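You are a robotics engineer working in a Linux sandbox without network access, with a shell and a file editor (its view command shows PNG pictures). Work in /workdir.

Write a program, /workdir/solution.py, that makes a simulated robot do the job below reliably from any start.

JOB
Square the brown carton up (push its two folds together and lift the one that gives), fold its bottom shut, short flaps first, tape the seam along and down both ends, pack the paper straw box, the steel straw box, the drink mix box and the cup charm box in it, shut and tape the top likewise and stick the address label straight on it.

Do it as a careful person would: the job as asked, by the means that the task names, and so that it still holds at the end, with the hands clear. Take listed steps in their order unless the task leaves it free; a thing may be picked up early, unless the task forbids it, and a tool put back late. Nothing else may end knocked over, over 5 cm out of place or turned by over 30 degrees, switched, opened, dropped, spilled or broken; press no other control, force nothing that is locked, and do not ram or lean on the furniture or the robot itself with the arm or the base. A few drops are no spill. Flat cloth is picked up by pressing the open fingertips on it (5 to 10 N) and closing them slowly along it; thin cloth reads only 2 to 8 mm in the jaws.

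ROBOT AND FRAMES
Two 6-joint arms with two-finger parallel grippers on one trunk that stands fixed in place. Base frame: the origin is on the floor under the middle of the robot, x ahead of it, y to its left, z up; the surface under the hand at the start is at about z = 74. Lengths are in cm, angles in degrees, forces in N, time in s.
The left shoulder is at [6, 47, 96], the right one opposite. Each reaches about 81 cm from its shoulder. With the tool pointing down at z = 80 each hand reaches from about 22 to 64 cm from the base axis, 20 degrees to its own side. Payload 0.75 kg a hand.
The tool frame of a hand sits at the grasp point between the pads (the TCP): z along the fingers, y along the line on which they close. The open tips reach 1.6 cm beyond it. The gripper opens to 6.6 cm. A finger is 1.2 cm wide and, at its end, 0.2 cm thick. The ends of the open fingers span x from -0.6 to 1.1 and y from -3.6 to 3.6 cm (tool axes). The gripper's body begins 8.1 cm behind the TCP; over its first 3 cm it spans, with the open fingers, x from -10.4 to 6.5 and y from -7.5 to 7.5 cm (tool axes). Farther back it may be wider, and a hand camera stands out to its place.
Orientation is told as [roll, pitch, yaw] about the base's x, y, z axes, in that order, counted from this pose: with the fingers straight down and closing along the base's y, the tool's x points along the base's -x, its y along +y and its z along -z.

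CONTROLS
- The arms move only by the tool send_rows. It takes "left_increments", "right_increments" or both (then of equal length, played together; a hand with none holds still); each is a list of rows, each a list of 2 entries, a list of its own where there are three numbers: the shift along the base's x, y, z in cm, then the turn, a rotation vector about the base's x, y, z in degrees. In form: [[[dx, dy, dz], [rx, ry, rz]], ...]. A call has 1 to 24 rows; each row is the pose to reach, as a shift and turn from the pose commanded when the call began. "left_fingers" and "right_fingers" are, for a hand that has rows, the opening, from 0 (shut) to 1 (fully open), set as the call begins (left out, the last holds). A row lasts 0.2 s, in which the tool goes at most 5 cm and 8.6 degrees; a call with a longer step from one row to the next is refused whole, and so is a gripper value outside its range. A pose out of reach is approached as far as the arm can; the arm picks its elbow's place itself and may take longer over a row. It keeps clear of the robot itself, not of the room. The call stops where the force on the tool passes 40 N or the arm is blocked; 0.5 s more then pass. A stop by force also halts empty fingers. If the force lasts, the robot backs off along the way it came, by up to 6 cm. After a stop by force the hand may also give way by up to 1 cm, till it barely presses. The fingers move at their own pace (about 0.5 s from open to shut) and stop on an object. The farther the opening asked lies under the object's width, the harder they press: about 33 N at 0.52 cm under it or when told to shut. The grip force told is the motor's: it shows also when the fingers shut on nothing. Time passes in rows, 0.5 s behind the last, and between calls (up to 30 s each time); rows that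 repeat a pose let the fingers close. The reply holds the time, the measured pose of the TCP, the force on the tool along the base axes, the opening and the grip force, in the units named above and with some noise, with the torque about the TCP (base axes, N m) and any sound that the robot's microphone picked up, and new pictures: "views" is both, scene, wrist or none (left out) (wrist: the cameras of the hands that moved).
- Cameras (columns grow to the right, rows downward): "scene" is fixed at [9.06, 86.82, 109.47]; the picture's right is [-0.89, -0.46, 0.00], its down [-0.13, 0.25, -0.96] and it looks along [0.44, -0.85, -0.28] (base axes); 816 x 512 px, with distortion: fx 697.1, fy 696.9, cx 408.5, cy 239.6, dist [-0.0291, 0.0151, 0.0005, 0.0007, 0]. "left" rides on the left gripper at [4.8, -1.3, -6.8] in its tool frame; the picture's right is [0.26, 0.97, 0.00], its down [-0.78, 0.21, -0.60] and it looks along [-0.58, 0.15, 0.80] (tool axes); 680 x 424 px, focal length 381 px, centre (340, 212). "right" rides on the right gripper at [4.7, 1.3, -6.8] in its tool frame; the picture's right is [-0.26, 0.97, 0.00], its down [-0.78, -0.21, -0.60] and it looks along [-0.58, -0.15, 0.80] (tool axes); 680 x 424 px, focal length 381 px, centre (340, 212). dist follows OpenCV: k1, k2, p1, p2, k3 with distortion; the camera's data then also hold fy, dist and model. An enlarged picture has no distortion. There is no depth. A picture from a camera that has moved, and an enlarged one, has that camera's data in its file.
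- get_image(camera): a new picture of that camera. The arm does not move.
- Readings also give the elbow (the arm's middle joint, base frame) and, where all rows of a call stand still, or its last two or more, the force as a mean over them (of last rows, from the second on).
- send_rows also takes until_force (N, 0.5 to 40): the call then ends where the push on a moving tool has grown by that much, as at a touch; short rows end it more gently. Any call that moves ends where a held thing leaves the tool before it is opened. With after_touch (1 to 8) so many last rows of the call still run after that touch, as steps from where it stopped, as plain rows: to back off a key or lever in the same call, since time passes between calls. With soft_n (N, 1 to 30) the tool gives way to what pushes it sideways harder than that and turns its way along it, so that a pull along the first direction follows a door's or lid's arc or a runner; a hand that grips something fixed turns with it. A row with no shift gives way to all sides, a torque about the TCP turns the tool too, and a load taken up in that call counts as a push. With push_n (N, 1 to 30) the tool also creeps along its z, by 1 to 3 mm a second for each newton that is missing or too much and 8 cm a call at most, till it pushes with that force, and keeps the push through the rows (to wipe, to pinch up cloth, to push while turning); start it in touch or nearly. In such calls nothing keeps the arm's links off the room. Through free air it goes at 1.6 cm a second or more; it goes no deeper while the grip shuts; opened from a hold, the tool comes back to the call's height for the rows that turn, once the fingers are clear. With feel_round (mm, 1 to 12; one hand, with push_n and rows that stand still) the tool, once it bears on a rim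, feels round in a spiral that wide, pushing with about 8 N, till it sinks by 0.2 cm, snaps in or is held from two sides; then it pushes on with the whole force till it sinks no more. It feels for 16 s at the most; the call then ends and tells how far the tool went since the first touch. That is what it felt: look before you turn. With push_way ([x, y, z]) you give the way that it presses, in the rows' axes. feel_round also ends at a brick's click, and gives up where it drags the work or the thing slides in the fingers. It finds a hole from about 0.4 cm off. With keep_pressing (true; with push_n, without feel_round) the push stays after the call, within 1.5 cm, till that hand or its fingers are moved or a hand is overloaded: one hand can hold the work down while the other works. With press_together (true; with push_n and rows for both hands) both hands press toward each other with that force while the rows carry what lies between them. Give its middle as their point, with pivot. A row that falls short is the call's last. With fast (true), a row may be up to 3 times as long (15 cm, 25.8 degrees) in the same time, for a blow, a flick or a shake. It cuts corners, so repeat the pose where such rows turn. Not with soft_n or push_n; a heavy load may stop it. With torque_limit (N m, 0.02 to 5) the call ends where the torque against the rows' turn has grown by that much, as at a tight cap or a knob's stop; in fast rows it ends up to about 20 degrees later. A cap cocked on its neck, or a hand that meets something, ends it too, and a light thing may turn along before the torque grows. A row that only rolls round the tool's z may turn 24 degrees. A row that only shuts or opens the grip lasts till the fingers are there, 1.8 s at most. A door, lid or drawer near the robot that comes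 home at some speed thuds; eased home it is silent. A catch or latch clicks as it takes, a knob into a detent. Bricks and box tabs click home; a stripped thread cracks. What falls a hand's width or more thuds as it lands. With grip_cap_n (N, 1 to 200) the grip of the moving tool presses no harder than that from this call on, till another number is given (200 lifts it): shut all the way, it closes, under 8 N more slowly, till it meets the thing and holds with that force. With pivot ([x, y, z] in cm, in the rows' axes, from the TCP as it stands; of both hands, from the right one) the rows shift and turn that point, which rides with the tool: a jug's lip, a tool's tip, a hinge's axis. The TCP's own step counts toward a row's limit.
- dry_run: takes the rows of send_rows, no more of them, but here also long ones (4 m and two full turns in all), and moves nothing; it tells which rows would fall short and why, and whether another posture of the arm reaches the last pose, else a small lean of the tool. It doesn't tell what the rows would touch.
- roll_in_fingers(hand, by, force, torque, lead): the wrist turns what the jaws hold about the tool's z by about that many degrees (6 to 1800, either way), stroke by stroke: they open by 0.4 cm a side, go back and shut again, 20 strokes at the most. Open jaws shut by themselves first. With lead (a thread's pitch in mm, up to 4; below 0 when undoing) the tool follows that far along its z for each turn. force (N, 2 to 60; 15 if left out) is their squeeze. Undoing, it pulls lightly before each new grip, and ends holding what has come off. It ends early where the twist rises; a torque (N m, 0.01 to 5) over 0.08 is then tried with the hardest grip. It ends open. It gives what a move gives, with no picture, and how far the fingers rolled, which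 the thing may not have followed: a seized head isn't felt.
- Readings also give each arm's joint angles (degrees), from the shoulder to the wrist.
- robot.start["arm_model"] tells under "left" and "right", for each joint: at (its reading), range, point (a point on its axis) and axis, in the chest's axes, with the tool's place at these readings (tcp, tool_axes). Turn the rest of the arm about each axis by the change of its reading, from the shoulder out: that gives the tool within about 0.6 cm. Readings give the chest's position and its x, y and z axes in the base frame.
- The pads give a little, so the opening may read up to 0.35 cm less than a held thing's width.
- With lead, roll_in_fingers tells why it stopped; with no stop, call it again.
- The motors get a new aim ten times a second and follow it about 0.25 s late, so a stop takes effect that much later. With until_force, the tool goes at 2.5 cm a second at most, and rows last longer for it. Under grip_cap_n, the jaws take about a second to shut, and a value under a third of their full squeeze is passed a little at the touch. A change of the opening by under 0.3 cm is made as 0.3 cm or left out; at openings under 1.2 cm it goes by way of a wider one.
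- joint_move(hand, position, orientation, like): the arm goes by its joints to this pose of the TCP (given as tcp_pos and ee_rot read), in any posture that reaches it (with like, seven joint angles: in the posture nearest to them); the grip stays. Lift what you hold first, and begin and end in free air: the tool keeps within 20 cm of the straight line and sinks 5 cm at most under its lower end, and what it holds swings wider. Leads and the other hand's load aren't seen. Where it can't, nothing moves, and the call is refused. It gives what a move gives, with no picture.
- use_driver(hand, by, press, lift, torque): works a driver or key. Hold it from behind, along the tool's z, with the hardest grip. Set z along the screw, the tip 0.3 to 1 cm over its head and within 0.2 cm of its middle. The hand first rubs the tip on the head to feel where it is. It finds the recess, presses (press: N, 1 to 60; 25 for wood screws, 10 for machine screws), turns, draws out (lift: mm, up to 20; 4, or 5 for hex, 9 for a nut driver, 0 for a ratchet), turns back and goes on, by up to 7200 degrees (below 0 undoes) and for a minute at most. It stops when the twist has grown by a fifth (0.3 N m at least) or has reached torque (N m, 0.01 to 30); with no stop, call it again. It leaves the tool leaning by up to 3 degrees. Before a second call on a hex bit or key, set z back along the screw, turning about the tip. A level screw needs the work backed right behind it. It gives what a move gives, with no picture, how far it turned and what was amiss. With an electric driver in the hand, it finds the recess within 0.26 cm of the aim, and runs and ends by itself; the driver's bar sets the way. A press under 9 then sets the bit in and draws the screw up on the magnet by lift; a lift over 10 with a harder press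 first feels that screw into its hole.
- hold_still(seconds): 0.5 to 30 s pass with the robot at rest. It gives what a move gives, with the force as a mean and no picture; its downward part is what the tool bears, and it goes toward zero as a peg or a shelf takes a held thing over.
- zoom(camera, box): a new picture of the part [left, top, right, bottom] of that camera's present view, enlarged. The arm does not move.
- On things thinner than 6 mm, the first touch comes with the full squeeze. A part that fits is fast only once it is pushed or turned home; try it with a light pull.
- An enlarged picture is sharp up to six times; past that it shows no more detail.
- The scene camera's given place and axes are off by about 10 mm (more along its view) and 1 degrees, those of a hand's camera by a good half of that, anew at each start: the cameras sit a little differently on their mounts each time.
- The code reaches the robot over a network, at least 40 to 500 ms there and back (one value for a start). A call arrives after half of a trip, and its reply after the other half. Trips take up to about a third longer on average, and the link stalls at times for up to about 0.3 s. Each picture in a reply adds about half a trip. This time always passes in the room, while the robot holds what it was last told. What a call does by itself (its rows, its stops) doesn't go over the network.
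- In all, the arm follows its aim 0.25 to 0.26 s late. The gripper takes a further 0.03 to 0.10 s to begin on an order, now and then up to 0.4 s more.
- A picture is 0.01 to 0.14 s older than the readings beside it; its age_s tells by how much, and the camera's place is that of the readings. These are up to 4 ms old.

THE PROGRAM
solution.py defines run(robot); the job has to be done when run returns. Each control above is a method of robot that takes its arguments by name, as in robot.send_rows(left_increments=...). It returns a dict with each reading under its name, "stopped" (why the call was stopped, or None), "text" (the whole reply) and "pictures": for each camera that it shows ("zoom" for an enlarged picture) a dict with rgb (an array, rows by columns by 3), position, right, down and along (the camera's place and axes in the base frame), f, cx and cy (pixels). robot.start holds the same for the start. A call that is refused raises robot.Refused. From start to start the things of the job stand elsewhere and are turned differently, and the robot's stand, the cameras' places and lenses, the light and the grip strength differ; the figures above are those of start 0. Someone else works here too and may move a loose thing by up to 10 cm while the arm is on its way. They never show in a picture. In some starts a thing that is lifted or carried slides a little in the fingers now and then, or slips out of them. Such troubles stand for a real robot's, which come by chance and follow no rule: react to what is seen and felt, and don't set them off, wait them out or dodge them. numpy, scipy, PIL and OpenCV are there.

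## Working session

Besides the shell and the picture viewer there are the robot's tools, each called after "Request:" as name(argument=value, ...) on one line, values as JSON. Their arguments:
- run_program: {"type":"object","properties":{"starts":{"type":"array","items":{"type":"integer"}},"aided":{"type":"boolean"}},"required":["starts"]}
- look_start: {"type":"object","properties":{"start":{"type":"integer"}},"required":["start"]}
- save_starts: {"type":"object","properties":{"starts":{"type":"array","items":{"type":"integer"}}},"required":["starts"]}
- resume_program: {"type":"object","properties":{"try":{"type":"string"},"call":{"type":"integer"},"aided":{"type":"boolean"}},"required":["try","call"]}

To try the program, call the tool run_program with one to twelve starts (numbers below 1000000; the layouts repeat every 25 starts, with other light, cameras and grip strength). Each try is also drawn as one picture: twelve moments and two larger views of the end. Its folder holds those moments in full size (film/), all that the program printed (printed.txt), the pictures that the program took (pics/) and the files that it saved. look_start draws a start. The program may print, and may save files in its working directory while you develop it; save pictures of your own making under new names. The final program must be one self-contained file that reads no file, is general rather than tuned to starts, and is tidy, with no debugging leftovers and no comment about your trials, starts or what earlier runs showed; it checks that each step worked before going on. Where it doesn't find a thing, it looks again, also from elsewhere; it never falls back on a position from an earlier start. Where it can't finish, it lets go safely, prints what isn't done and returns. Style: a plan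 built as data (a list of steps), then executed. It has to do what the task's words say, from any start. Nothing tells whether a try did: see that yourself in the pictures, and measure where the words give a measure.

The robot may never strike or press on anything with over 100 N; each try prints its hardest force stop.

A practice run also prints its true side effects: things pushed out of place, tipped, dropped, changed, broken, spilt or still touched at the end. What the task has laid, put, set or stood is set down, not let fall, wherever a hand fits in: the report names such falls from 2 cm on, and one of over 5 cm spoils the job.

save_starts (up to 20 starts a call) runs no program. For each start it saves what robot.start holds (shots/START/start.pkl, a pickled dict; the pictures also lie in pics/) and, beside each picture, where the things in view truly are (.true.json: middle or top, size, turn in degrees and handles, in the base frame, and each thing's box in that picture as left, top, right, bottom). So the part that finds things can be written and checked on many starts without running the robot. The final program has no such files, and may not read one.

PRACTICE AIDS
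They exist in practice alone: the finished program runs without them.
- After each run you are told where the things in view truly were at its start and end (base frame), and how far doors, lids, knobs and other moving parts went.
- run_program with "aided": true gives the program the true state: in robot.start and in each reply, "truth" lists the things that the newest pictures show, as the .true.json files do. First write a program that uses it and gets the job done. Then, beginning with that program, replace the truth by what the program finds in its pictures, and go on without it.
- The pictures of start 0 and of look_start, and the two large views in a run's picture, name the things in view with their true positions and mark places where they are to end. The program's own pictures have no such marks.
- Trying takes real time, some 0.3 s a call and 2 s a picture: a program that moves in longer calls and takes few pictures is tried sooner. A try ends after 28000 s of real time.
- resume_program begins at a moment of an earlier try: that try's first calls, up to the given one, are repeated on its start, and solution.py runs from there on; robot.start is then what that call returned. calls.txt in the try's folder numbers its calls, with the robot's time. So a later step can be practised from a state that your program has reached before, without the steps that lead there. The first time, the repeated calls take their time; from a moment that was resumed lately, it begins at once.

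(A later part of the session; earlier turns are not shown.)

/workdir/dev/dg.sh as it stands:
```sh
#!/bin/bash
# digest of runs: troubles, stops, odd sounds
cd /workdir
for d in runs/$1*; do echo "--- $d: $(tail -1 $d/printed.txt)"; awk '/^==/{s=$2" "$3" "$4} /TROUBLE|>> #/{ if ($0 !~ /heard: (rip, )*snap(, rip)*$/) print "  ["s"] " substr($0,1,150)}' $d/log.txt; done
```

Request:
run_program(starts=[300,306,316,319,324,301,303,305,308,310,312,313], aided=true)

```text
start 300: the program ran to its end; ended at 1638 s after 735 calls; force stops 0; side effects: none; picture: runs/111_start300/film.png
truly, at the start (base frame, cm): brown carton middle [49.2, 4.8, 74.2], turned -95.0 degrees; paper straw box middle [52.5, 44.5, 76.0], turned -4.0 degrees; brown carton inside top [45.0, 5.1, 81.3], turned -95.0 degrees; steel straw box middle [52.0, 37.3, 75.6], turned -4.0 degrees; drink mix box middle [56.7, 29.6, 76.2], turned -4.0 degrees; cup charm box middle [46.3, 30.3, 75.9], turned -4.0 degrees; address label middle [59.3, -26.8, 81.5], turned -80.0 degrees; brown carton back bottom flap middle [39.7, -8.5, 75.1], turned to 0.0 degrees (shut 90.0, open 0.0); brown carton front bottom flap middle [40.8, 5.5, 74.2], turned to 0.0 degrees (shut 90.0, open 0.0); brown carton back wall middle [48.0, -9.2, 75.1], turned to 178.0 degrees (shut 90.0, open 0.0); brown carton left bottom flap middle [41.5, 8.9, 74.8], turned to 0.0 degrees (shut 90.0, open 0.0); brown carton left wall middle [49.5, 8.3, 74.8], turned to 2.0 degrees (shut 90.0, open 0.0); brown carton back top flap middle [56.4, -9.9, 75.1], turned to 0.0 degrees (shut 90.0, open 0.0); white goods tray middle [52.0, 37.2, 74.6], turned -94.0 degrees; brown carton front top flap middle [57.5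, 4.1, 74.2], turned to 0.0 degrees (shut 90.0, open 0.0); brown carton left top flap middle [57.5, 7.6, 74.8], turned to 0.0 degrees (shut 90.0, open 0.0)
truly, at the end (base frame, cm): brown carton middle [46.7, -4.7, 79.0], turned -90.0 degrees; cup charm box middle [36.3, -5.1, 79.4], turned -89.0 degrees; address label middle [36.3, -4.7, 84.0], turned 0.0 degrees; red tape gun middle [51.1, -44.1, 76.9], turned -2.0 degrees; white goods tray middle [52.0, 37.2, 74.6], turned -94.0 degrees; brown carton right top flap middle [39.5, -11.9, 83.4], turned to 89.9 degrees (shut 90.0, open 0.0); brown carton right wall middle [39.5, -15.4, 79.0], turned to 89.7 degrees (shut 90.0, open 0.0)
truly, parts that move: brown carton back bottom flap turns from 90 (shut) to 0 (open) degrees: 0 at the start, -1.3 to 90.3 on the way, 90 at the end; brown carton front bottom flap turns from 90 (shut) to 0 (open) degrees: 0 at the start, -0.2 to 90.3 on the way, 90 at the end; brown carton back wall turns from 90 (shut) to 0 (open) degrees: 178 at the start, 45 to 178 on the way, 90.3 at the end; brown carton left bottom flap turns from 90 (shut) to 0 (open) degrees: 0 at the start, 0 to 133.1 on the way, 89.7 at the end; brown carton left wall turns from 90 (shut) to 0 (open) degrees: 2 at the start, 2 to 135 on the way, 89.7 at the end; brown carton back top flap turns from 90 (shut) to 0 (open) degrees: 0 at the start, -108.4 to 90.3 on the way, 90.3 at the end; brown carton front top flap turns from 90 (shut) to 0 (open) degrees: 0 at the start, -98.9 to 90.3 on the way, 90.1 at the end; brown carton left top flap turns from 90 (shut) to 0 (open) degrees: 0 at the start, 0 to 133.9 on the way, 89.9 at the end
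The job is done.

start 306: the program ran to its end; ended at 1564 s after 759 calls; force stops 0; side effects: none; picture: runs/111_start306/film.png
truly, at the start (base frame, cm): brown carton middle [46.4, 9.2, 74.2], turned -80.0 degrees; paper straw box middle [45.8, 50.0, 76.0], turned -7.0 degrees; brown carton inside top [42.3, 8.4, 81.3], turned -80.0 degrees; steel straw box middle [44.9, 42.8, 75.6], turned -7.0 degrees; drink mix box middle [49.2, 34.9, 76.2], turned -7.0 degrees; cup charm box middle [38.8, 36.1, 75.9], turned -7.0 degrees; address label middle [54.4, -22.0, 81.5], turned -90.0 degrees; brown carton back bottom flap middle [40.6, -6.1, 75.1], turned to 0.0 degrees (shut 90.0, open 0.0); brown carton front bottom flap middle [38.2, 7.7, 74.2], turned to 0.0 degrees (shut 90.0, open 0.0); brown carton left bottom flap middle [37.9, 11.2, 74.8], turned to 0.0 degrees (shut 90.0, open 0.0); brown carton back wall middle [48.9, -4.6, 75.1], turned to 178.0 degrees (shut 90.0, open 0.0); brown carton left wall middle [45.8, 12.6, 74.8], turned to 2.0 degrees (shut 90.0, open 0.0); white goods tray middle [44.9, 42.7, 74.6], turned -97.0 degrees; brown carton left top flap middle [53.7, 14.0, 74.8], turned to 0.0 degrees (shut 90.0, open 0.0); brown carton back top flap middle [57.1, -3.1, 75.1], turned to 0.0 degrees (shut 90.0, open 0.0); brown carton front top flap middle [54.7, 10.7, 74.2], turned to 0.0 degrees (shut 90.0, open 0.0)
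truly, at the end (base frame, cm): brown carton middle [46.4, 0.0, 79.0], turned -91.0 degrees; address label middle [36.2, 0.2, 84.0], turned -1.0 degrees; red tape gun middle [44.6, -38.9, 76.9], turned 5.0 degrees; white goods tray middle [44.9, 42.7, 74.6], turned -97.0 degrees
truly, parts that move: brown carton back bottom flap turns from 90 (shut) to 0 (open) degrees: 0 at the start, -1.3 to 90.3 on the way, 90 at the end; brown carton front bottom flap turns from 90 (shut) to 0 (open) degrees: 0 at the start, 0 to 90.3 on the way, 90 at the end; brown carton left bottom flap turns from 90 (shut) to 0 (open) degrees: 0 at the start, 0 to 133.3 on the way, 89.7 at the end; brown carton back wall turns from 90 (shut) to 0 (open) degrees: 178 at the start, 45 to 178 on the way, 91.2 at the end; brown carton left wall turns from 90 (shut) to 0 (open) degrees: 2 at the start, 2 to 135 on the way, 88.8 at the end; brown carton left top flap turns from 90 (shut) to 0 (open) degrees: 0 at the start, 0 to 133.7 on the way, 90 at the end; brown carton back top flap turns from 90 (shut) to 0 (open) degrees: 0 at the start, -105.4 to 90.3 on the way, 90.3 at the end; brown carton front top flap turns from 90 (shut) to 0 (open) degrees: 0 at the start, -99.4 to 90.3 on the way, 90.2 at the end
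The job is done.

start 316: the program ran to its end; ended at 717 s after 348 calls; force stops 0; side effects: none; picture: runs/111_start316/film.png
truly, at the start (base frame, cm): brown carton middle [44.0, 4.0, 74.2], turned -90.0 degrees; paper straw box middle [47.5, 45.4, 76.0], turned -5.0 degrees; brown carton inside top [39.8, 4.0, 81.3], turned -90.0 degrees; steel straw box middle [46.8, 38.2, 75.6], turned -5.0 degrees; drink mix box middle [51.3, 30.4, 76.2], turned -5.0 degrees; cup charm box middle [41.0, 31.3, 75.9], turned -5.0 degrees; address label middle [52.2, -26.4, 81.5], turned -86.0 degrees; white goods tray middle [46.8, 38.1, 74.6], turned -95.0 degrees; brown carton back bottom flap middle [35.7, -10.0, 75.1], turned to 0.0 degrees (shut 90.0, open 0.0); brown carton front bottom flap middle [35.6, 4.0, 74.2], turned to 0.0 degrees (shut 90.0, open 0.0); brown carton left bottom flap middle [36.0, 7.5, 74.8], turned to 0.0 degrees (shut 90.0, open 0.0); brown carton back wall middle [44.0, -9.9, 75.1], turned to 178.0 degrees (shut 90.0, open 0.0); brown carton left wall middle [44.0, 7.6, 74.8], turned to 2.0 degrees (shut 90.0, open 0.0); brown carton back top flap middle [52.4, -9.9, 75.1], turned to 0.0 degrees (shut 90.0, open 0.0); brown carton left top flap middle [52.0, 7.6, 74.8], turned to 0.0 degrees (shut 90.0, open 0.0); brown carton front top flap middle [52.4, 4.1, 74.2], turned to 0.0 degrees (shut 90.0, open 0.0)
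truly, at the end (base frame, cm): brown carton middle [30.7, -18.1, 85.9], turned -89.0 degrees; paper straw box middle [47.5, 45.4, 76.0], turned -5.0 degrees; brown carton inside top [37.9, -18.1, 90.1], turned -89.0 degrees; steel straw box middle [46.8, 38.2, 75.6], turned -5.0 degrees; drink mix box middle [51.3, 30.4, 76.2], turned -5.0 degrees; cup charm box middle [41.0, 31.3, 75.9], turned -5.0 degrees; address label middle [52.2, -26.4, 81.5], turned -86.0 degrees; brown carton right bottom flap middle [37.9, -25.2, 90.6], turned to 85.7 degrees (shut 90.0, open 0.0); brown carton right wall middle [38.0, -28.7, 85.9], turned to 89.9 degrees (shut 90.0, open 0.0); brown carton front bottom flap middle [33.0, -18.1, 93.4], turned to 40.8 degrees (shut 90.0, open 0.0); brown carton back bottom flap middle [42.7, -18.0, 93.4], turned to 40.3 degrees (shut 90.0, open 0.0); red tape gun middle [42.9, -43.9, 76.9], turned -5.0 degrees; brown carton right top flap middle [38.0, -28.7, 77.9], turned to 0.0 degrees (shut 90.0, open 0.0); white goods tray middle [46.8, 38.1, 74.6], turned -95.0 degrees; brown carton back wall middle [45.1, -18.0, 85.9], turned to 90.1 degrees (shut 90.0, open 0.0); brown carton left bottom flap middle [37.8, -10.9, 90.6], turned to 85.8 degrees (shut 90.0, open 0.0)
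truly, parts that move: brown carton back bottom flap turns from 90 (shut) to 0 (open) degrees: 0 at the start, -1.3 to 74.6 on the way, 40.3 at the end; brown carton front bottom flap turns from 90 (shut) to 0 (open) degrees: 0 at the start, -0.3 to 71.8 on the way, 40.8 at the end; brown carton left bottom flap turns from 90 (shut) to 0 (open) degrees: 0 at the start, 0 to 133.4 on the way, 85.8 at the end; brown carton back wall turns from 90 (shut) to 0 (open) degrees: 178 at the start, 45 to 178 on the way, 90.1 at the end; brown carton left wall turns from 90 (shut) to 0 (open) degrees: 2 at the start, 2 to 135 on the way, 89.9 at the end; brown carton back top flap turns from 90 (shut) to 0 (open) degrees: 0 at the start, -1.8 to 1.1 on the way, 1.1 at the end; brown carton left top flap turns from 90 (shut) to 0 (open) degrees: 0 at the start, 0 to 0 on the way, 0 at the end; brown carton front top flap turns from 90 (shut) to 0 (open) degrees: 0 at the start, 0 to 1.2 on the way, 0.9 at the end
Not done: tape the bottom; have the gun back in its place after the bottom; turn it over; spread its top flaps; pack the paper straw box; pack the steel straw box; pack the drink mix box; pack the cup charm box; fold the top shut; tape the top; have the gun back in its place after the top; stick the label on; press the label down.

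start 319: the program ran to its end; ended at 1576 s after 763 calls; force stops 0; side effects: none; picture: runs/111_start319/film.png
truly, at the start (base frame, cm): brown carton middle [42.6, -6.1, 74.2], turned -105.0 degrees; paper straw box middle [43.9, 34.3, 76.0], turned 8.0 degrees; brown carton inside top [38.5, -5.1, 81.3], turned -105.0 degrees; steel straw box middle [45.0, 27.2, 75.6], turned 8.0 degrees; drink mix box middle [51.2, 20.6, 76.2], turned 8.0 degrees; cup charm box middle [40.9, 19.1, 75.9], turned 8.0 degrees; address label middle [51.7, -36.7, 81.5], turned -87.0 degrees; brown carton back bottom flap middle [30.8, -17.5, 75.1], turned to 0.0 degrees (shut 90.0, open 0.0); brown carton front bottom flap middle [34.5, -4.0, 74.2], turned to 0.0 degrees (shut 90.0, open 0.0); brown carton left bottom flap middle [35.8, -0.7, 74.8], turned to 0.0 degrees (shut 90.0, open 0.0); brown carton back wall middle [38.9, -19.7, 75.1], turned to 178.0 degrees (shut 90.0, open 0.0); brown carton right bottom flap middle [30.3, -21.0, 74.4], turned to -0.0 degrees (shut 90.0, open 0.0); brown carton left wall middle [43.5, -2.8, 74.8], turned to 2.0 degrees (shut 90.0, open 0.0); white goods tray middle [45.0, 27.1, 74.6], turned -82.0 degrees; brown carton back top flap middle [47.0, -21.8, 75.1], turned to 0.0 degrees (shut 90.0, open 0.0); brown carton front top flap middle [50.7, -8.3, 74.2], turned to 0.0 degrees (shut 90.0, open 0.0)
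truly, at the end (base frame, cm): brown carton middle [44.1, -11.9, 79.0], turned -87.0 degrees; address label middle [34.0, -12.0, 84.0], turned 3.0 degrees; red tape gun middle [45.5, -54.2, 76.9], turned -7.0 degrees; brown carton right top flap middle [37.4, -19.1, 83.4], turned to 89.9 degrees (shut 90.0, open 0.0); brown carton right wall middle [37.4, -22.6, 79.0], turned to 92.2 degrees (shut 90.0, open 0.0); label feeder middle [54.3, -36.6, 77.7], turned -87.0 degrees; brown carton back top flap middle [33.3, -11.8, 83.8], turned to 90.3 degrees (shut 90.0, open 0.0); white goods tray middle [45.0, 27.1, 74.6], turned -81.0 degrees; brown carton front top flap middle [40.5, -12.1, 83.8], turned to 90.0 degrees (shut 90.0, open 0.0); brown carton back wall middle [29.7, -12.0, 79.0], turned to 87.8 degrees (shut 90.0, open 0.0)
truly, parts that move: brown carton back bottom flap turns from 90 (shut) to 0 (open) degrees: 0 at the start, -1.3 to 90.3 on the way, 90 at the end; brown carton front bottom flap turns from 90 (shut) to 0 (open) degrees: 0 at the start, -0.3 to 90.3 on the way, 90 at the end; brown carton left bottom flap turns from 90 (shut) to 0 (open) degrees: 0 at the start, 0 to 132.8 on the way, 89.7 at the end; brown carton back wall turns from 90 (shut) to 0 (open) degrees: 178 at the start, 45 to 178 on the way, 87.8 at the end; brown carton right bottom flap turns from 90 (shut) to 0 (open) degrees: -0 at the start, -0 to 132.8 on the way, 89.7 at the end; brown carton left wall turns from 90 (shut) to 0 (open) degrees: 2 at the start, 2 to 92.6 on the way, 92.2 at the end; brown carton back top flap turns from 90 (shut) to 0 (open) degrees: 0 at the start, -107 to 90.3 on the way, 90.3 at the end; brown carton front top flap turns from 90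 (shut) to 0 (open) degrees: 0 at the start, -97.9 to 90.3 on the way, 90 at the end
The job is done.

start 324: the program ran to its end; ended at 1701 s after 767 calls; force stops 0; side effects: none; picture: runs/111_start324/film.png
truly, at the start (base frame, cm): brown carton middle [46.5, -1.0, 74.2], turned -87.0 degrees; paper straw box middle [40.2, 40.7, 76.0], turned 16.0 degrees; brown carton inside top [42.3, -1.2, 81.3], turned -87.0 degrees; steel straw box middle [42.1, 33.7, 75.6], turned 16.0 degrees; drink mix box middle [49.1, 28.0, 76.2], turned 16.0 degrees; cup charm box middle [39.1, 25.2, 75.9], turned 16.0 degrees; address label middle [52.0, -32.2, 81.5], turned -93.0 degrees; brown carton back bottom flap middle [38.8, -15.3, 75.1], turned to 0.0 degrees (shut 90.0, open 0.0); brown carton front bottom flap middle [38.2, -1.4, 74.2], turned to 0.0 degrees (shut 90.0, open 0.0); brown carton left bottom flap middle [38.4, 2.2, 74.8], turned to 0.0 degrees (shut 90.0, open 0.0); white goods tray middle [42.1, 33.6, 74.6], turned -74.0 degrees; brown carton back wall middle [47.2, -14.9, 75.1], turned to 178.0 degrees (shut 90.0, open 0.0); brown carton left wall middle [46.4, 2.5, 74.8], turned to 2.0 degrees (shut 90.0, open 0.0); brown carton back top flap middle [55.6, -14.6, 75.1], turned to 0.0 degrees (shut 90.0, open 0.0); brown carton left top flap middle [54.4, 2.9, 74.8], turned to 0.0 degrees (shut 90.0, open 0.0); brown carton front top flap middle [54.9, -0.6, 74.2], turned to 0.0 degrees (shut 90.0, open 0.0)
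truly, at the end (base frame, cm): brown carton middle [43.8, -10.2, 79.0], turned -92.0 degrees; address label middle [33.5, -9.9, 84.0], turned -2.0 degrees; red tape gun middle [46.2, -46.8, 76.9], turned 3.0 degrees; white goods tray middle [42.2, 33.7, 74.6], turned -74.0 degrees; brown carton right top flap middle [36.2, -17.3, 83.4], turned to 90.0 degrees (shut 90.0, open 0.0); brown carton right wall middle [36.2, -20.9, 79.0], turned to 87.3 degrees (shut 90.0, open 0.0); label feeder middle [54.6, -32.4, 77.7], turned -93.0 degrees; brown carton back top flap middle [33.0, -10.4, 83.8], turned to 90.3 degrees (shut 90.0, open 0.0); brown carton front top flap middle [40.2, -10.0, 83.8], turned to 89.9 degrees (shut 90.0, open 0.0)
truly, parts that move: brown carton back bottom flap turns from 90 (shut) to 0 (open) degrees: 0 at the start, -1.3 to 90.3 on the way, 90 at the end; brown carton front bottom flap turns from 90 (shut) to 0 (open) degrees: 0 at the start, -0.5 to 90.4 on the way, 90 at the end; brown carton left bottom flap turns from 90 (shut) to 0 (open) degrees: 0 at the start, 0 to 132.8 on the way, 89.7 at the end; brown carton back wall turns from 90 (shut) to 0 (open) degrees: 178 at the start, 45 to 178 on the way, 92.7 at the end; brown carton left wall turns from 90 (shut) to 0 (open) degrees: 2 at the start, 2 to 135 on the way, 87.3 at the end; brown carton back top flap turns from 90 (shut) to 0 (open) degrees: 0 at the start, -105.4 to 90.3 on the way, 90.3 at the end; brown carton left top flap turns from 90 (shut) to 0 (open) degrees: 0 at the start, 0 to 133.3 on the way, 90 at the end; brown carton front top flap turns from 90 (shut) to 0 (open) degrees: 0 at the start, -97.5 to 90.3 on the way, 89.9 at the end
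The job is done.

start 301: the program ran to its end; ended at 1706 s after 766 calls; force stops 0; side effects: none; picture: runs/111_start301/film.png
truly, at the start (base frame, cm): brown carton middle [49.0, 4.2, 74.2], turned -103.0 degrees; paper straw box middle [51.7, 44.8, 76.0], turned 5.0 degrees; brown carton inside top [44.9, 5.2, 81.3], turned -103.0 degrees; steel straw box middle [52.3, 37.6, 75.6], turned 5.0 degrees; drink mix box middle [58.1, 30.6, 76.2], turned 5.0 degrees; cup charm box middle [47.7, 29.8, 75.9], turned 5.0 degrees; address label middle [59.4, -27.0, 81.5], turned -90.0 degrees; brown carton back bottom flap middle [37.8, -7.6, 75.1], turned to 0.0 degrees (shut 90.0, open 0.0); brown carton right bottom flap middle [37.4, -11.1, 74.4], turned to -0.0 degrees (shut 90.0, open 0.0); brown carton back wall middle [46.0, -9.4, 75.1], turned to 178.0 degrees (shut 90.0, open 0.0); brown carton front bottom flap middle [40.8, 6.1, 74.2], turned to 0.0 degrees (shut 90.0, open 0.0); brown carton left bottom flap middle [42.0, 9.4, 74.8], turned to 0.0 degrees (shut 90.0, open 0.0); brown carton back top flap middle [54.1, -11.3, 75.1], turned to 0.0 degrees (shut 90.0, open 0.0); brown carton left wall middle [49.8, 7.7, 74.8], turned to 2.0 degrees (shut 90.0, open 0.0); white goods tray middle [52.3, 37.5, 74.6], turned -85.0 degrees; brown carton front top flap middle [57.2, 2.4, 74.2], turned to 0.0 degrees (shut 90.0, open 0.0)
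truly, at the end (base frame, cm): brown carton middle [46.8, -4.6, 79.0], turned -90.0 degrees; address label middle [36.5, -4.5, 84.0], turned 0.0 degrees; red tape gun middle [49.9, -42.8, 76.9], turned -3.0 degrees; white goods tray middle [52.3, 37.5, 74.6], turned -85.0 degrees; brown carton right top flap middle [39.6, -11.7, 83.4], turned to 89.9 degrees (shut 90.0, open 0.0); brown carton right wall middle [39.5, -15.3, 79.0], turned to 89.9 degrees (shut 90.0, open 0.0)
truly, parts that move: brown carton back bottom flap turns from 90 (shut) to 0 (open) degrees: 0 at the start, -1.3 to 90.3 on the way, 90 at the end; brown carton right bottom flap turns from 90 (shut) to 0 (open) degrees: -0 at the start, -0.1 to 133.4 on the way, 89.7 at the end; brown carton back wall turns from 90 (shut) to 0 (open) degrees: 178 at the start, 45 to 178 on the way, 90.1 at the end; brown carton front bottom flap turns from 90 (shut) to 0 (open) degrees: 0 at the start, -0.2 to 90.3 on the way, 90 at the end; brown carton left bottom flap turns from 90 (shut) to 0 (open) degrees: 0 at the start, 0 to 132.4 on the way, 89.7 at the end; brown carton back top flap turns from 90 (shut) to 0 (open) degrees: 0 at the start, -102.5 to 90.3 on the way, 90.3 at the end; brown carton left wall turns from 90 (shut) to 0 (open) degrees: 2 at the start, 2 to 92 on the way, 89.9 at the end; brown carton front top flap turns from 90 (shut) to 0 (open) degrees: 0 at the start, -100.3 to 90.3 on the way, 90.1 at the end
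The job is done.

start 303: the program ran to its end; ended at 1638 s after 798 calls; force stops 0; side effects: none; picture: runs/111_start303/film.png
truly, at the start (base frame, cm): brown carton middle [50.5, -6.5, 74.2], turned -79.0 degrees; paper straw box middle [49.5, 36.3, 76.0], turned -6.0 degrees; brown carton inside top [46.4, -7.4, 81.3], turned -79.0 degrees; steel straw box middle [48.7, 29.1, 75.6], turned -6.0 degrees; drink mix box middle [53.1, 21.2, 76.2], turned -6.0 degrees; cup charm box middle [42.8, 22.3, 75.9], turned -6.0 degrees; address label middle [59.3, -37.0, 81.5], turned -80.0 degrees; brown carton left bottom flap middle [42.0, -4.7, 74.8], turned to 0.0 degrees (shut 90.0, open 0.0); brown carton front bottom flap middle [42.3, -8.2, 74.2], turned to 0.0 degrees (shut 90.0, open 0.0); white goods tray middle [48.7, 29.0, 74.6], turned -96.0 degrees; brown carton back bottom flap middle [45.1, -21.9, 75.1], turned to 0.0 degrees (shut 90.0, open 0.0); brown carton left wall middle [49.8, -3.1, 74.8], turned to 2.0 degrees (shut 90.0, open 0.0); brown carton right bottom flap middle [46.2, -25.3, 74.4], turned to -0.0 degrees (shut 90.0, open 0.0); brown carton back wall middle [53.3, -20.3, 75.1], turned to 178.0 degrees (shut 90.0, open 0.0); brown carton left top flap middle [57.6, -1.5, 74.8], turned to 0.0 degrees (shut 90.0, open 0.0); brown carton right wall middle [54.0, -23.7, 74.4], turned to 2.0 degrees (shut 90.0, open 0.0)
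truly, at the end (base frame, cm): brown carton middle [46.5, -12.3, 79.0], turned -93.0 degrees; cup charm box middle [36.0, -13.4, 79.4], turned -87.0 degrees; address label middle [36.4, -12.2, 84.0], turned -2.0 degrees; brown carton right top flap middle [38.9, -19.4, 83.4], turned to 89.9 degrees (shut 90.0, open 0.0); brown carton right wall middle [38.9, -23.0, 79.0], turned to 87.2 degrees (shut 90.0, open 0.0); red tape gun middle [51.4, -52.4, 76.9], turned 0.0 degrees; brown carton back top flap middle [35.7, -12.5, 83.8], turned to 90.2 degrees (shut 90.0, open 0.0); white goods tray middle [48.7, 29.1, 74.6], turned -96.0 degrees; brown carton front top flap middle [42.9, -12.1, 83.8], turned to 90.1 degrees (shut 90.0, open 0.0); brown carton back wall middle [32.1, -12.3, 79.0], turned to 92.8 degrees (shut 90.0, open 0.0); label feeder middle [61.8, -36.6, 77.7], turned -80.0 degrees
truly, parts that move: brown carton left bottom flap turns from 90 (shut) to 0 (open) degrees: 0 at the start, 0 to 133.3 on the way, 89.7 at the end; brown carton front bottom flap turns from 90 (shut) to 0 (open) degrees: 0 at the start, -0.7 to 90.4 on the way, 90 at the end; brown carton back bottom flap turns from 90 (shut) to 0 (open) degrees: 0 at the start, -1.2 to 90.3 on the way, 90 at the end; brown carton left wall turns from 90 (shut) to 0 (open) degrees: 2 at the start, 2 to 92.5 on the way, 87.2 at the end; brown carton right bottom flap turns from 90 (shut) to 0 (open) degrees: -0 at the start, -0 to 134 on the way, 89.7 at the end; brown carton back wall turns from 90 (shut) to 0 (open) degrees: 178 at the start, 45 to 178 on the way, 92.8 at the end; brown carton left top flap turns from 90 (shut) to 0 (open) degrees: 0 at the start, 0 to 134.6 on the way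, 89.9 at the end; brown carton right wall turns from 90 (shut) to 0 (open) degrees: 2 at the start, 2 to 135 on the way, 87.2 at the end
The job is done.

start 305: the program ran to its end; ended at 1562 s after 762 calls; force stops 0; side effects: none; picture: runs/111_start305/film.png
truly, at the start (base frame, cm): brown carton middle [46.0, 8.9, 74.2], turned -86.0 degrees; paper straw box middle [42.1, 50.8, 76.0], turned 7.0 degrees; brown carton inside top [41.8, 8.6, 81.3], turned -86.0 degrees; steel straw box middle [42.9, 43.6, 75.6], turned 7.0 degrees; drink mix box middle [48.9, 36.9, 76.2], turned 7.0 degrees; cup charm box middle [38.6, 35.7, 75.9], turned 7.0 degrees; address label middle [54.1, -22.1, 81.5], turned -83.0 degrees; brown carton back bottom flap middle [38.7, -5.7, 75.1], turned to 0.0 degrees (shut 90.0, open 0.0); white goods tray middle [42.9, 43.5, 74.6], turned -83.0 degrees; brown carton front bottom flap middle [37.6, 8.2, 74.2], turned to 0.0 degrees (shut 90.0, open 0.0); brown carton back wall middle [47.0, -5.1, 75.1], turned to 178.0 degrees (shut 90.0, open 0.0); brown carton left bottom flap middle [37.7, 11.8, 74.8], turned to 0.0 degrees (shut 90.0, open 0.0); brown carton left wall middle [45.7, 12.4, 74.8], turned to 2.0 degrees (shut 90.0, open 0.0); brown carton back top flap middle [55.4, -4.4, 75.1], turned to 0.0 degrees (shut 90.0, open 0.0); brown carton front top flap middle [54.3, 9.5, 74.2], turned to 0.0 degrees (shut 90.0, open 0.0); brown carton left top flap middle [53.7, 13.0, 74.8], turned to 0.0 degrees (shut 90.0, open 0.0)
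truly, at the end (base frame, cm): brown carton middle [46.2, -0.2, 79.0], turned -90.0 degrees; address label middle [36.3, -0.3, 84.0], turned 0.0 degrees; white goods tray middle [42.9, 43.5, 74.6], turned -83.0 degrees; red tape gun middle [45.9, -37.7, 76.9], turned 0.0 degrees
truly, parts that move: brown carton back bottom flap turns from 90 (shut) to 0 (open) degrees: 0 at the start, -1.2 to 90.3 on the way, 90 at the end; brown carton front bottom flap turns from 90 (shut) to 0 (open) degrees: 0 at the start, -0.2 to 90.3 on the way, 90 at the end; brown carton back wall turns from 90 (shut) to 0 (open) degrees: 178 at the start, 45 to 178 on the way, 90.6 at the end; brown carton left bottom flap turns from 90 (shut) to 0 (open) degrees: 0 at the start, 0 to 132.7 on the way, 89.7 at the end; brown carton left wall turns from 90 (shut) to 0 (open) degrees: 2 at the start, 2 to 135 on the way, 89.4 at the end; brown carton back top flap turns from 90 (shut) to 0 (open) degrees: 0 at the start, -106.8 to 90.3 on the way, 90.3 at the end; brown carton front top flap turns from 90 (shut) to 0 (open) degrees: 0 at the start, -99.6 to 90.3 on the way, 90.2 at the end; brown carton left top flap turns from 90 (shut) to 0 (open) degrees: 0 at the start, 0 to 133.8 on the way, 90 at the end
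The job is done.

start 308: the program ran to its end; ended at 1548 s after 739 calls; force stops 0; side effects: none; picture: runs/111_start308/film.png
truly, at the start (base frame, cm): brown carton middle [47.1, -1.6, 74.2], turned -86.0 degrees; paper straw box middle [49.0, 39.4, 76.0], turned -8.0 degrees; brown carton inside top [42.9, -1.9, 81.3], turned -86.0 degrees; steel straw box middle [48.0, 32.3, 75.6], turned -8.0 degrees; drink mix box middle [52.2, 24.2, 76.2], turned -8.0 degrees; cup charm box middle [41.9, 25.7, 75.9], turned -8.0 degrees; address label middle [60.1, -32.1, 81.5], turned -89.0 degrees; brown carton back bottom flap middle [39.8, -16.2, 75.1], turned to 0.0 degrees (shut 90.0, open 0.0); brown carton front bottom flap middle [38.7, -2.3, 74.2], turned to 0.0 degrees (shut 90.0, open 0.0); brown carton left bottom flap middle [38.8, 1.3, 74.8], turned to 0.0 degrees (shut 90.0, open 0.0); brown carton back wall middle [48.1, -15.6, 75.1], turned to 178.0 degrees (shut 90.0, open 0.0); brown carton left wall middle [46.8, 1.9, 74.8], turned to 2.0 degrees (shut 90.0, open 0.0); brown carton back top flap middle [56.5, -14.9, 75.1], turned to 0.0 degrees (shut 90.0, open 0.0); brown carton front top flap middle [55.4, -1.0, 74.2], turned to 0.0 degrees (shut 90.0, open 0.0); brown carton left top flap middle [54.8, 2.5, 74.8], turned to 0.0 degrees (shut 90.0, open 0.0); white goods tray middle [48.0, 32.2, 74.6], turned -98.0 degrees
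truly, at the end (base frame, cm): brown carton middle [47.2, -10.0, 79.0], turned -90.0 degrees; cup charm box middle [36.9, -10.0, 79.4], turned -90.0 degrees; address label middle [36.8, -10.0, 84.0], turned 0.0 degrees; red tape gun middle [49.5, -48.4, 76.9], turned 0.0 degrees; brown carton right top flap middle [40.0, -17.1, 83.4], turned to 89.9 degrees (shut 90.0, open 0.0); brown carton right wall middle [40.0, -20.7, 79.0], turned to 90.0 degrees (shut 90.0, open 0.0); white goods tray middle [48.0, 32.2, 74.6], turned -98.0 degrees; brown carton back top flap middle [36.4, -10.0, 83.8], turned to 90.3 degrees (shut 90.0, open 0.0)
truly, parts that move: brown carton back bottom flap turns from 90 (shut) to 0 (open) degrees: 0 at the start, -1.3 to 90.3 on the way, 90 at the end; brown carton front bottom flap turns from 90 (shut) to 0 (open) degrees: 0 at the start, -0.3 to 90.3 on the way, 90 at the end; brown carton left bottom flap turns from 90 (shut) to 0 (open) degrees: 0 at the start, 0 to 133.1 on the way, 89.7 at the end; brown carton back wall turns from 90 (shut) to 0 (open) degrees: 178 at the start, 45 to 178 on the way, 90 at the end; brown carton left wall turns from 90 (shut) to 0 (open) degrees: 2 at the start, 2 to 135 on the way, 90 at the end; brown carton back top flap turns from 90 (shut) to 0 (open) degrees: 0 at the start, -104.1 to 90.3 on the way, 90.3 at the end; brown carton front top flap turns from 90 (shut) to 0 (open) degrees: 0 at the start, -102.1 to 90.3 on the way, 90.1 at the end; brown carton left top flap turns from 90 (shut) to 0 (open) degrees: 0 at the start, 0 to 132.4 on the way, 89.9 at the end
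The job is done.

start 310: the program ran to its end; ended at 1554 s after 747 calls; force stops 0; side effects: none; picture: runs/111_start310/film.png
truly, at the start (base frame, cm): brown carton middle [45.6, -1.7, 74.2], turned -81.0 degrees; paper straw box middle [44.1, 39.5, 76.0], turned -10.0 degrees; brown carton inside top [41.5, -2.3, 81.3], turned -81.0 degrees; steel straw box middle [42.8, 32.4, 75.6], turned -10.0 degrees; drink mix box middle [46.6, 24.2, 76.2], turned -10.0 degrees; cup charm box middle [36.3, 26.1, 75.9], turned -10.0 degrees; address label middle [54.3, -32.5, 81.5], turned -88.0 degrees; white goods tray middle [42.8, 32.3, 74.6], turned -100.0 degrees; brown carton left bottom flap middle [37.2, 0.6, 74.8], turned to 0.0 degrees (shut 90.0, open 0.0); brown carton front bottom flap middle [37.3, -2.9, 74.2], turned to 0.0 degrees (shut 90.0, open 0.0); brown carton back bottom flap middle [39.4, -16.8, 75.1], turned to 0.0 degrees (shut 90.0, open 0.0); brown carton right bottom flap middle [40.3, -20.2, 74.4], turned to -0.0 degrees (shut 90.0, open 0.0); brown carton left wall middle [45.1, 1.8, 74.8], turned to 2.0 degrees (shut 90.0, open 0.0); brown carton back wall middle [47.7, -15.5, 75.1], turned to 178.0 degrees (shut 90.0, open 0.0); brown carton right wall middle [48.3, -19.0, 74.4], turned to 2.0 degrees (shut 90.0, open 0.0); yellow t-shirt middle [63.6, 56.8, 77.2], its own corners (two of the hem, then the upper outer ends) [[64.0, 48.9, 74.1], [63.2, 56.1, 74.1], [73.4, 61.7, 74.1], [55.9, 51.3, 74.1]], the middle of its top edge [65.9, 65.2, 74.5], 21% lying open
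truly, at the end (base frame, cm): brown carton middle [45.5, -10.6, 79.0], turned -92.0 degrees; paper straw box middle [35.1, -10.8, 76.3], turned -91.0 degrees; address label middle [35.6, -10.4, 84.0], turned -3.0 degrees; red tape gun middle [42.1, -47.7, 76.9], turned 1.0 degrees; brown carton right top flap middle [37.9, -17.7, 83.4], turned to 89.9 degrees (shut 90.0, open 0.0); white goods tray middle [42.8, 32.3, 74.6], turned -100.0 degrees; brown carton right wall middle [37.9, -21.3, 79.0], turned to 87.5 degrees (shut 90.0, open 0.0); brown carton back top flap middle [34.7, -10.7, 83.8], turned to 90.2 degrees (shut 90.0, open 0.0); label feeder middle [56.9, -32.4, 77.7], turned -88.0 degrees
truly, parts that move: brown carton left bottom flap turns from 90 (shut) to 0 (open) degrees: 0 at the start, 0 to 133.7 on the way, 89.7 at the end; brown carton front bottom flap turns from 90 (shut) to 0 (open) degrees: 0 at the start, -0.5 to 90.3 on the way, 90 at the end; brown carton back bottom flap turns from 90 (shut) to 0 (open) degrees: 0 at the start, -1.3 to 90.3 on the way, 90 at the end; brown carton right bottom flap turns from 90 (shut) to 0 (open) degrees: -0 at the start, -0.1 to 133.3 on the way, 89.7 at the end; brown carton left wall turns from 90 (shut) to 0 (open) degrees: 2 at the start, 2 to 90.8 on the way, 87.5 at the end; brown carton back wall turns from 90 (shut) to 0 (open) degrees: 178 at the start, 45 to 178 on the way, 92.5 at the end; brown carton right wall turns from 90 (shut) to 0 (open) degrees: 2 at the start, 2 to 135 on the way, 87.5 at the end; brown carton left top flap turns from 90 (shut) to 0 (open) degrees: 0 at the start, 0 to 134 on the way, 89.9 at the end
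The job is done.

start 312: the program ran to its end; ended at 1813 s after 761 calls; force stops 1, the hardest at 41 N; side effects: none; picture: runs/111_start312/film.png
truly, at the start (base frame, cm): brown carton middle [48.4, -11.0, 74.2], turned -85.0 degrees; paper straw box middle [51.0, 30.1, 76.0], turned -5.0 degrees; brown carton inside top [44.2, -11.4, 81.3], turned -85.0 degrees; steel straw box middle [50.3, 22.9, 75.6], turned -5.0 degrees; drink mix box middle [54.8, 15.0, 76.2], turned -5.0 degrees; cup charm box middle [44.5, 16.0, 75.9], turned -5.0 degrees; address label middle [56.3, -41.9, 81.5], turned -81.0 degrees; brown carton back bottom flap middle [41.4, -25.8, 75.1], turned to 0.0 degrees (shut 90.0, open 0.0); brown carton front bottom flap middle [40.0, -11.8, 74.2], turned to 0.0 degrees (shut 90.0, open 0.0); brown carton back wall middle [49.7, -25.0, 75.1], turned to 178.0 degrees (shut 90.0, open 0.0); brown carton left bottom flap middle [40.1, -8.3, 74.8], turned to 0.0 degrees (shut 90.0, open 0.0); white goods tray middle [50.3, 22.8, 74.6], turned -95.0 degrees; brown carton left wall middle [48.1, -7.6, 74.8], turned to 2.0 degrees (shut 90.0, open 0.0); brown carton back top flap middle [58.1, -24.2, 75.1], turned to 0.0 degrees (shut 90.0, open 0.0); brown carton front top flap middle [56.7, -10.3, 74.2], turned to 0.0 degrees (shut 90.0, open 0.0); brown carton left top flap middle [56.0, -6.8, 74.8], turned to 0.0 degrees (shut 90.0, open 0.0)
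truly, at the end (base frame, cm): brown carton middle [47.5, -12.1, 79.0], turned -88.0 degrees; cup charm box middle [37.0, -11.9, 79.4], turned -87.0 degrees; address label middle [37.3, -11.9, 84.0], turned 2.0 degrees; brown carton right top flap middle [40.7, -19.2, 83.4], turned to 89.9 degrees (shut 90.0, open 0.0); brown carton right wall middle [40.7, -22.7, 79.0], turned to 92.5 degrees (shut 90.0, open 0.0); red tape gun middle [50.3, -56.9, 76.9], turned -2.0 degrees; label feeder middle [58.9, -41.5, 77.7], turned -81.0 degrees; brown carton back top flap middle [36.7, -11.9, 83.8], turned to 90.2 degrees (shut 90.0, open 0.0); brown carton front top flap middle [43.9, -12.2, 83.8], turned to 90.2 degrees (shut 90.0, open 0.0)
truly, parts that move: brown carton back bottom flap turns from 90 (shut) to 0 (open) degrees: 0 at the start, -1.4 to 90.3 on the way, 90 at the end; brown carton front bottom flap turns from 90 (shut) to 0 (open) degrees: 0 at the start, -0.5 to 90.3 on the way, 90 at the end; brown carton back wall turns from 90 (shut) to 0 (open) degrees: 178 at the start, 45 to 178 on the way, 87.5 at the end; brown carton left bottom flap turns from 90 (shut) to 0 (open) degrees: 0 at the start, 0 to 132.5 on the way, 89.7 at the end; brown carton left wall turns from 90 (shut) to 0 (open) degrees: 2 at the start, 2 to 135 on the way, 92.5 at the end; brown carton back top flap turns from 90 (shut) to 0 (open) degrees: 0 at the start, -99.1 to 90.3 on the way, 90.2 at the end; brown carton front top flap turns from 90 (shut) to 0 (open) degrees: 0 at the start, -99.6 to 90.3 on the way, 90.2 at the end; brown carton left top flap turns from 90 (shut) to 0 (open) degrees: 0 at the start, 0 to 111.9 on the way, 89.9 at the end
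The job is done.

start 313: the program ran to its end; ended at 1678 s after 800 calls; force stops 0; side effects: none; picture: runs/111_start313/film.png
truly, at the start (base frame, cm): brown carton middle [46.0, -6.5, 74.2], turned -75.0 degrees; paper straw box middle [42.8, 36.5, 76.0], turned -4.0 degrees; brown carton inside top [41.9, -7.6, 81.3], turned -75.0 degrees; steel straw box middle [42.4, 29.3, 75.6], turned -4.0 degrees; drink mix box middle [47.1, 21.6, 76.2], turned -4.0 degrees; cup charm box middle [36.7, 22.2, 75.9], turned -4.0 degrees; address label middle [52.9, -37.4, 81.5], turned -88.0 degrees; brown carton left bottom flap middle [37.3, -5.2, 74.8], turned to 0.0 degrees (shut 90.0, open 0.0); brown carton front bottom flap middle [37.9, -8.7, 74.2], turned to 0.0 degrees (shut 90.0, open 0.0); white goods tray middle [42.4, 29.2, 74.6], turned -94.0 degrees; brown carton back bottom flap middle [41.5, -22.2, 75.1], turned to 0.0 degrees (shut 90.0, open 0.0); brown carton left wall middle [45.0, -3.1, 74.8], turned to 2.0 degrees (shut 90.0, open 0.0); brown carton back wall middle [49.6, -20.0, 75.1], turned to 178.0 degrees (shut 90.0, open 0.0); brown carton left top flap middle [52.8, -1.1, 74.8], turned to 0.0 degrees (shut 90.0, open 0.0); brown carton front top flap middle [54.1, -4.4, 74.2], turned to 0.0 degrees (shut 90.0, open 0.0); brown carton back top flap middle [57.7, -17.9, 75.1], turned to 0.0 degrees (shut 90.0, open 0.0)
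truly, at the end (base frame, cm): brown carton middle [44.3, -11.6, 79.0], turned -90.0 degrees; address label middle [33.9, -11.5, 84.0], turned 0.0 degrees; red tape gun middle [43.8, -52.0, 76.9], turned -5.0 degrees; brown carton right top flap middle [37.1, -18.8, 83.4], turned to 89.9 degrees (shut 90.0, open 0.0); brown carton right wall middle [37.1, -22.4, 79.0], turned to 89.1 degrees (shut 90.0, open 0.0); white goods tray middle [42.4, 29.2, 74.6], turned -94.0 degrees; label feeder middle [55.5, -37.3, 77.7], turned -88.0 degrees; brown carton back top flap middle [33.5, -11.8, 83.8], turned to 90.3 degrees (shut 90.0, open 0.0); brown carton front top flap middle [40.8, -11.6, 83.8], turned to 90.0 degrees (shut 90.0, open 0.0); brown carton back wall middle [30.0, -11.8, 79.0], turned to 90.9 degrees (shut 90.0, open 0.0)
truly, parts that move: brown carton left bottom flap turns from 90 (shut) to 0 (open) degrees: 0 at the start, 0 to 132.9 on the way, 89.7 at the end; brown carton front bottom flap turns from 90 (shut) to 0 (open) degrees: 0 at the start, -0.7 to 90.3 on the way, 90 at the end; brown carton back bottom flap turns from 90 (shut) to 0 (open) degrees: 0 at the start, -1.3 to 90.3 on the way, 90 at the end; brown carton left wall turns from 90 (shut) to 0 (open) degrees: 2 at the start, 2 to 135 on the way, 89.1 at the end; brown carton back wall turns from 90 (shut) to 0 (open) degrees: 178 at the start, 45 to 178 on the way, 90.9 at the end; brown carton left top flap turns from 90 (shut) to 0 (open) degrees: 0 at the start, 0 to 133.1 on the way, 89.9 at the end; brown carton front top flap turns from 90 (shut) to 0 (open) degrees: 0 at the start, -93.2 to 90.3 on the way, 90 at the end; brown carton back top flap turns from 90 (shut)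 to 0 (open) degrees: 0 at the start, -100.6 to 90.3 on the way, 90.3 at the end
The job is done.
```

```bash
cd /workdir; dev/dg.sh 111
```

```text
--- runs/111_start300: The job is done.
--- runs/111_start301: The job is done.
--- runs/111_start303: The job is done.
  [take_box paper straw] TROUBLE #379 the paper straw box is not between the fingers
  [check_packed paper straw] TROUBLE #395 the paper straw box is not seen in the carton
  [stow_box drink mix]    >> #451 stopped in row 5 (left hand): the held thing left the tool; the commanded pose is now the measured one
  [stow_box drink mix] TROUBLE #451 a move was stopped: stopped in row 5 (left hand): the held thing left the tool; the commanded pose is now the measured one
  [check_packed drink mix] TROUBLE #470 the drink mix box is not seen in the carton
--- runs/111_start305: The job is done.
--- runs/111_start306: The job is done.
--- runs/111_start308: The job is done.
--- runs/111_start310: The job is done.
--- runs/111_start312: The job is done.
  [take_box cup charm]    >> #449 stopped in row 3 (left hand): the force on the tool passed its limit at 41 N (the readings are from after the stop); the commanded pose is 
  [take_box cup charm] TROUBLE #449 a move was stopped: stopped in row 3 (left hand): the force on the tool passed its limit at 41 N (the readings are from after the stop); 
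  [check_packed cup charm] TROUBLE #465 the cup charm box is not seen in the carton
--- runs/111_start313: The job is done.
  [take_box drink mix] TROUBLE #453 the drink mix box is not between the fingers
  [check_packed drink mix] TROUBLE #469 the drink mix box is not seen in the carton
--- runs/111_start316: Not done: tape the bottom; have the gun back in its place after the bottom; turn it over; spread its top flaps; pack the paper straw box; pack the steel straw box; pack the drink mix box; pack the cup charm box; fold the top shut; tape the top; have the gun back in its place after the top; stick the label on; press the label down.
  [take_gun #204 cpu=21] TROUBLE #210 the gun's handle is not between the fingers
  [check_tape #218 cpu=27] TROUBLE #236 the tape does not cover the seam and both ends
  [take_gun #237 cpu=28] TROUBLE #244 the gun's handle is not between the fingers
  [check_tape #252 cpu=35] TROUBLE #269 the tape does not cover the seam and both ends
  [take_gun #270 cpu=36] TROUBLE #278 the gun's handle is not between the fingers
  [check_tape #286 cpu=41] TROUBLE #303 the tape does not cover the seam and both ends
  [take_gun #304 cpu=42] TROUBLE #311 the gun's handle is not between the fingers
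  [check_tape #319 cpu=46] TROUBLE #336 the tape does not cover the seam and both ends
  [take_gun #337 cpu=47] TROUBLE #343 the gun's handle is not between the fingers
--- runs/111_start319: The job is done.
--- runs/111_start324: The job is done.
  [take_box steel straw] TROUBLE #406 the steel straw box is not between the fingers
  [check_packed steel straw] TROUBLE #422 the steel straw box is not seen in the carton
```

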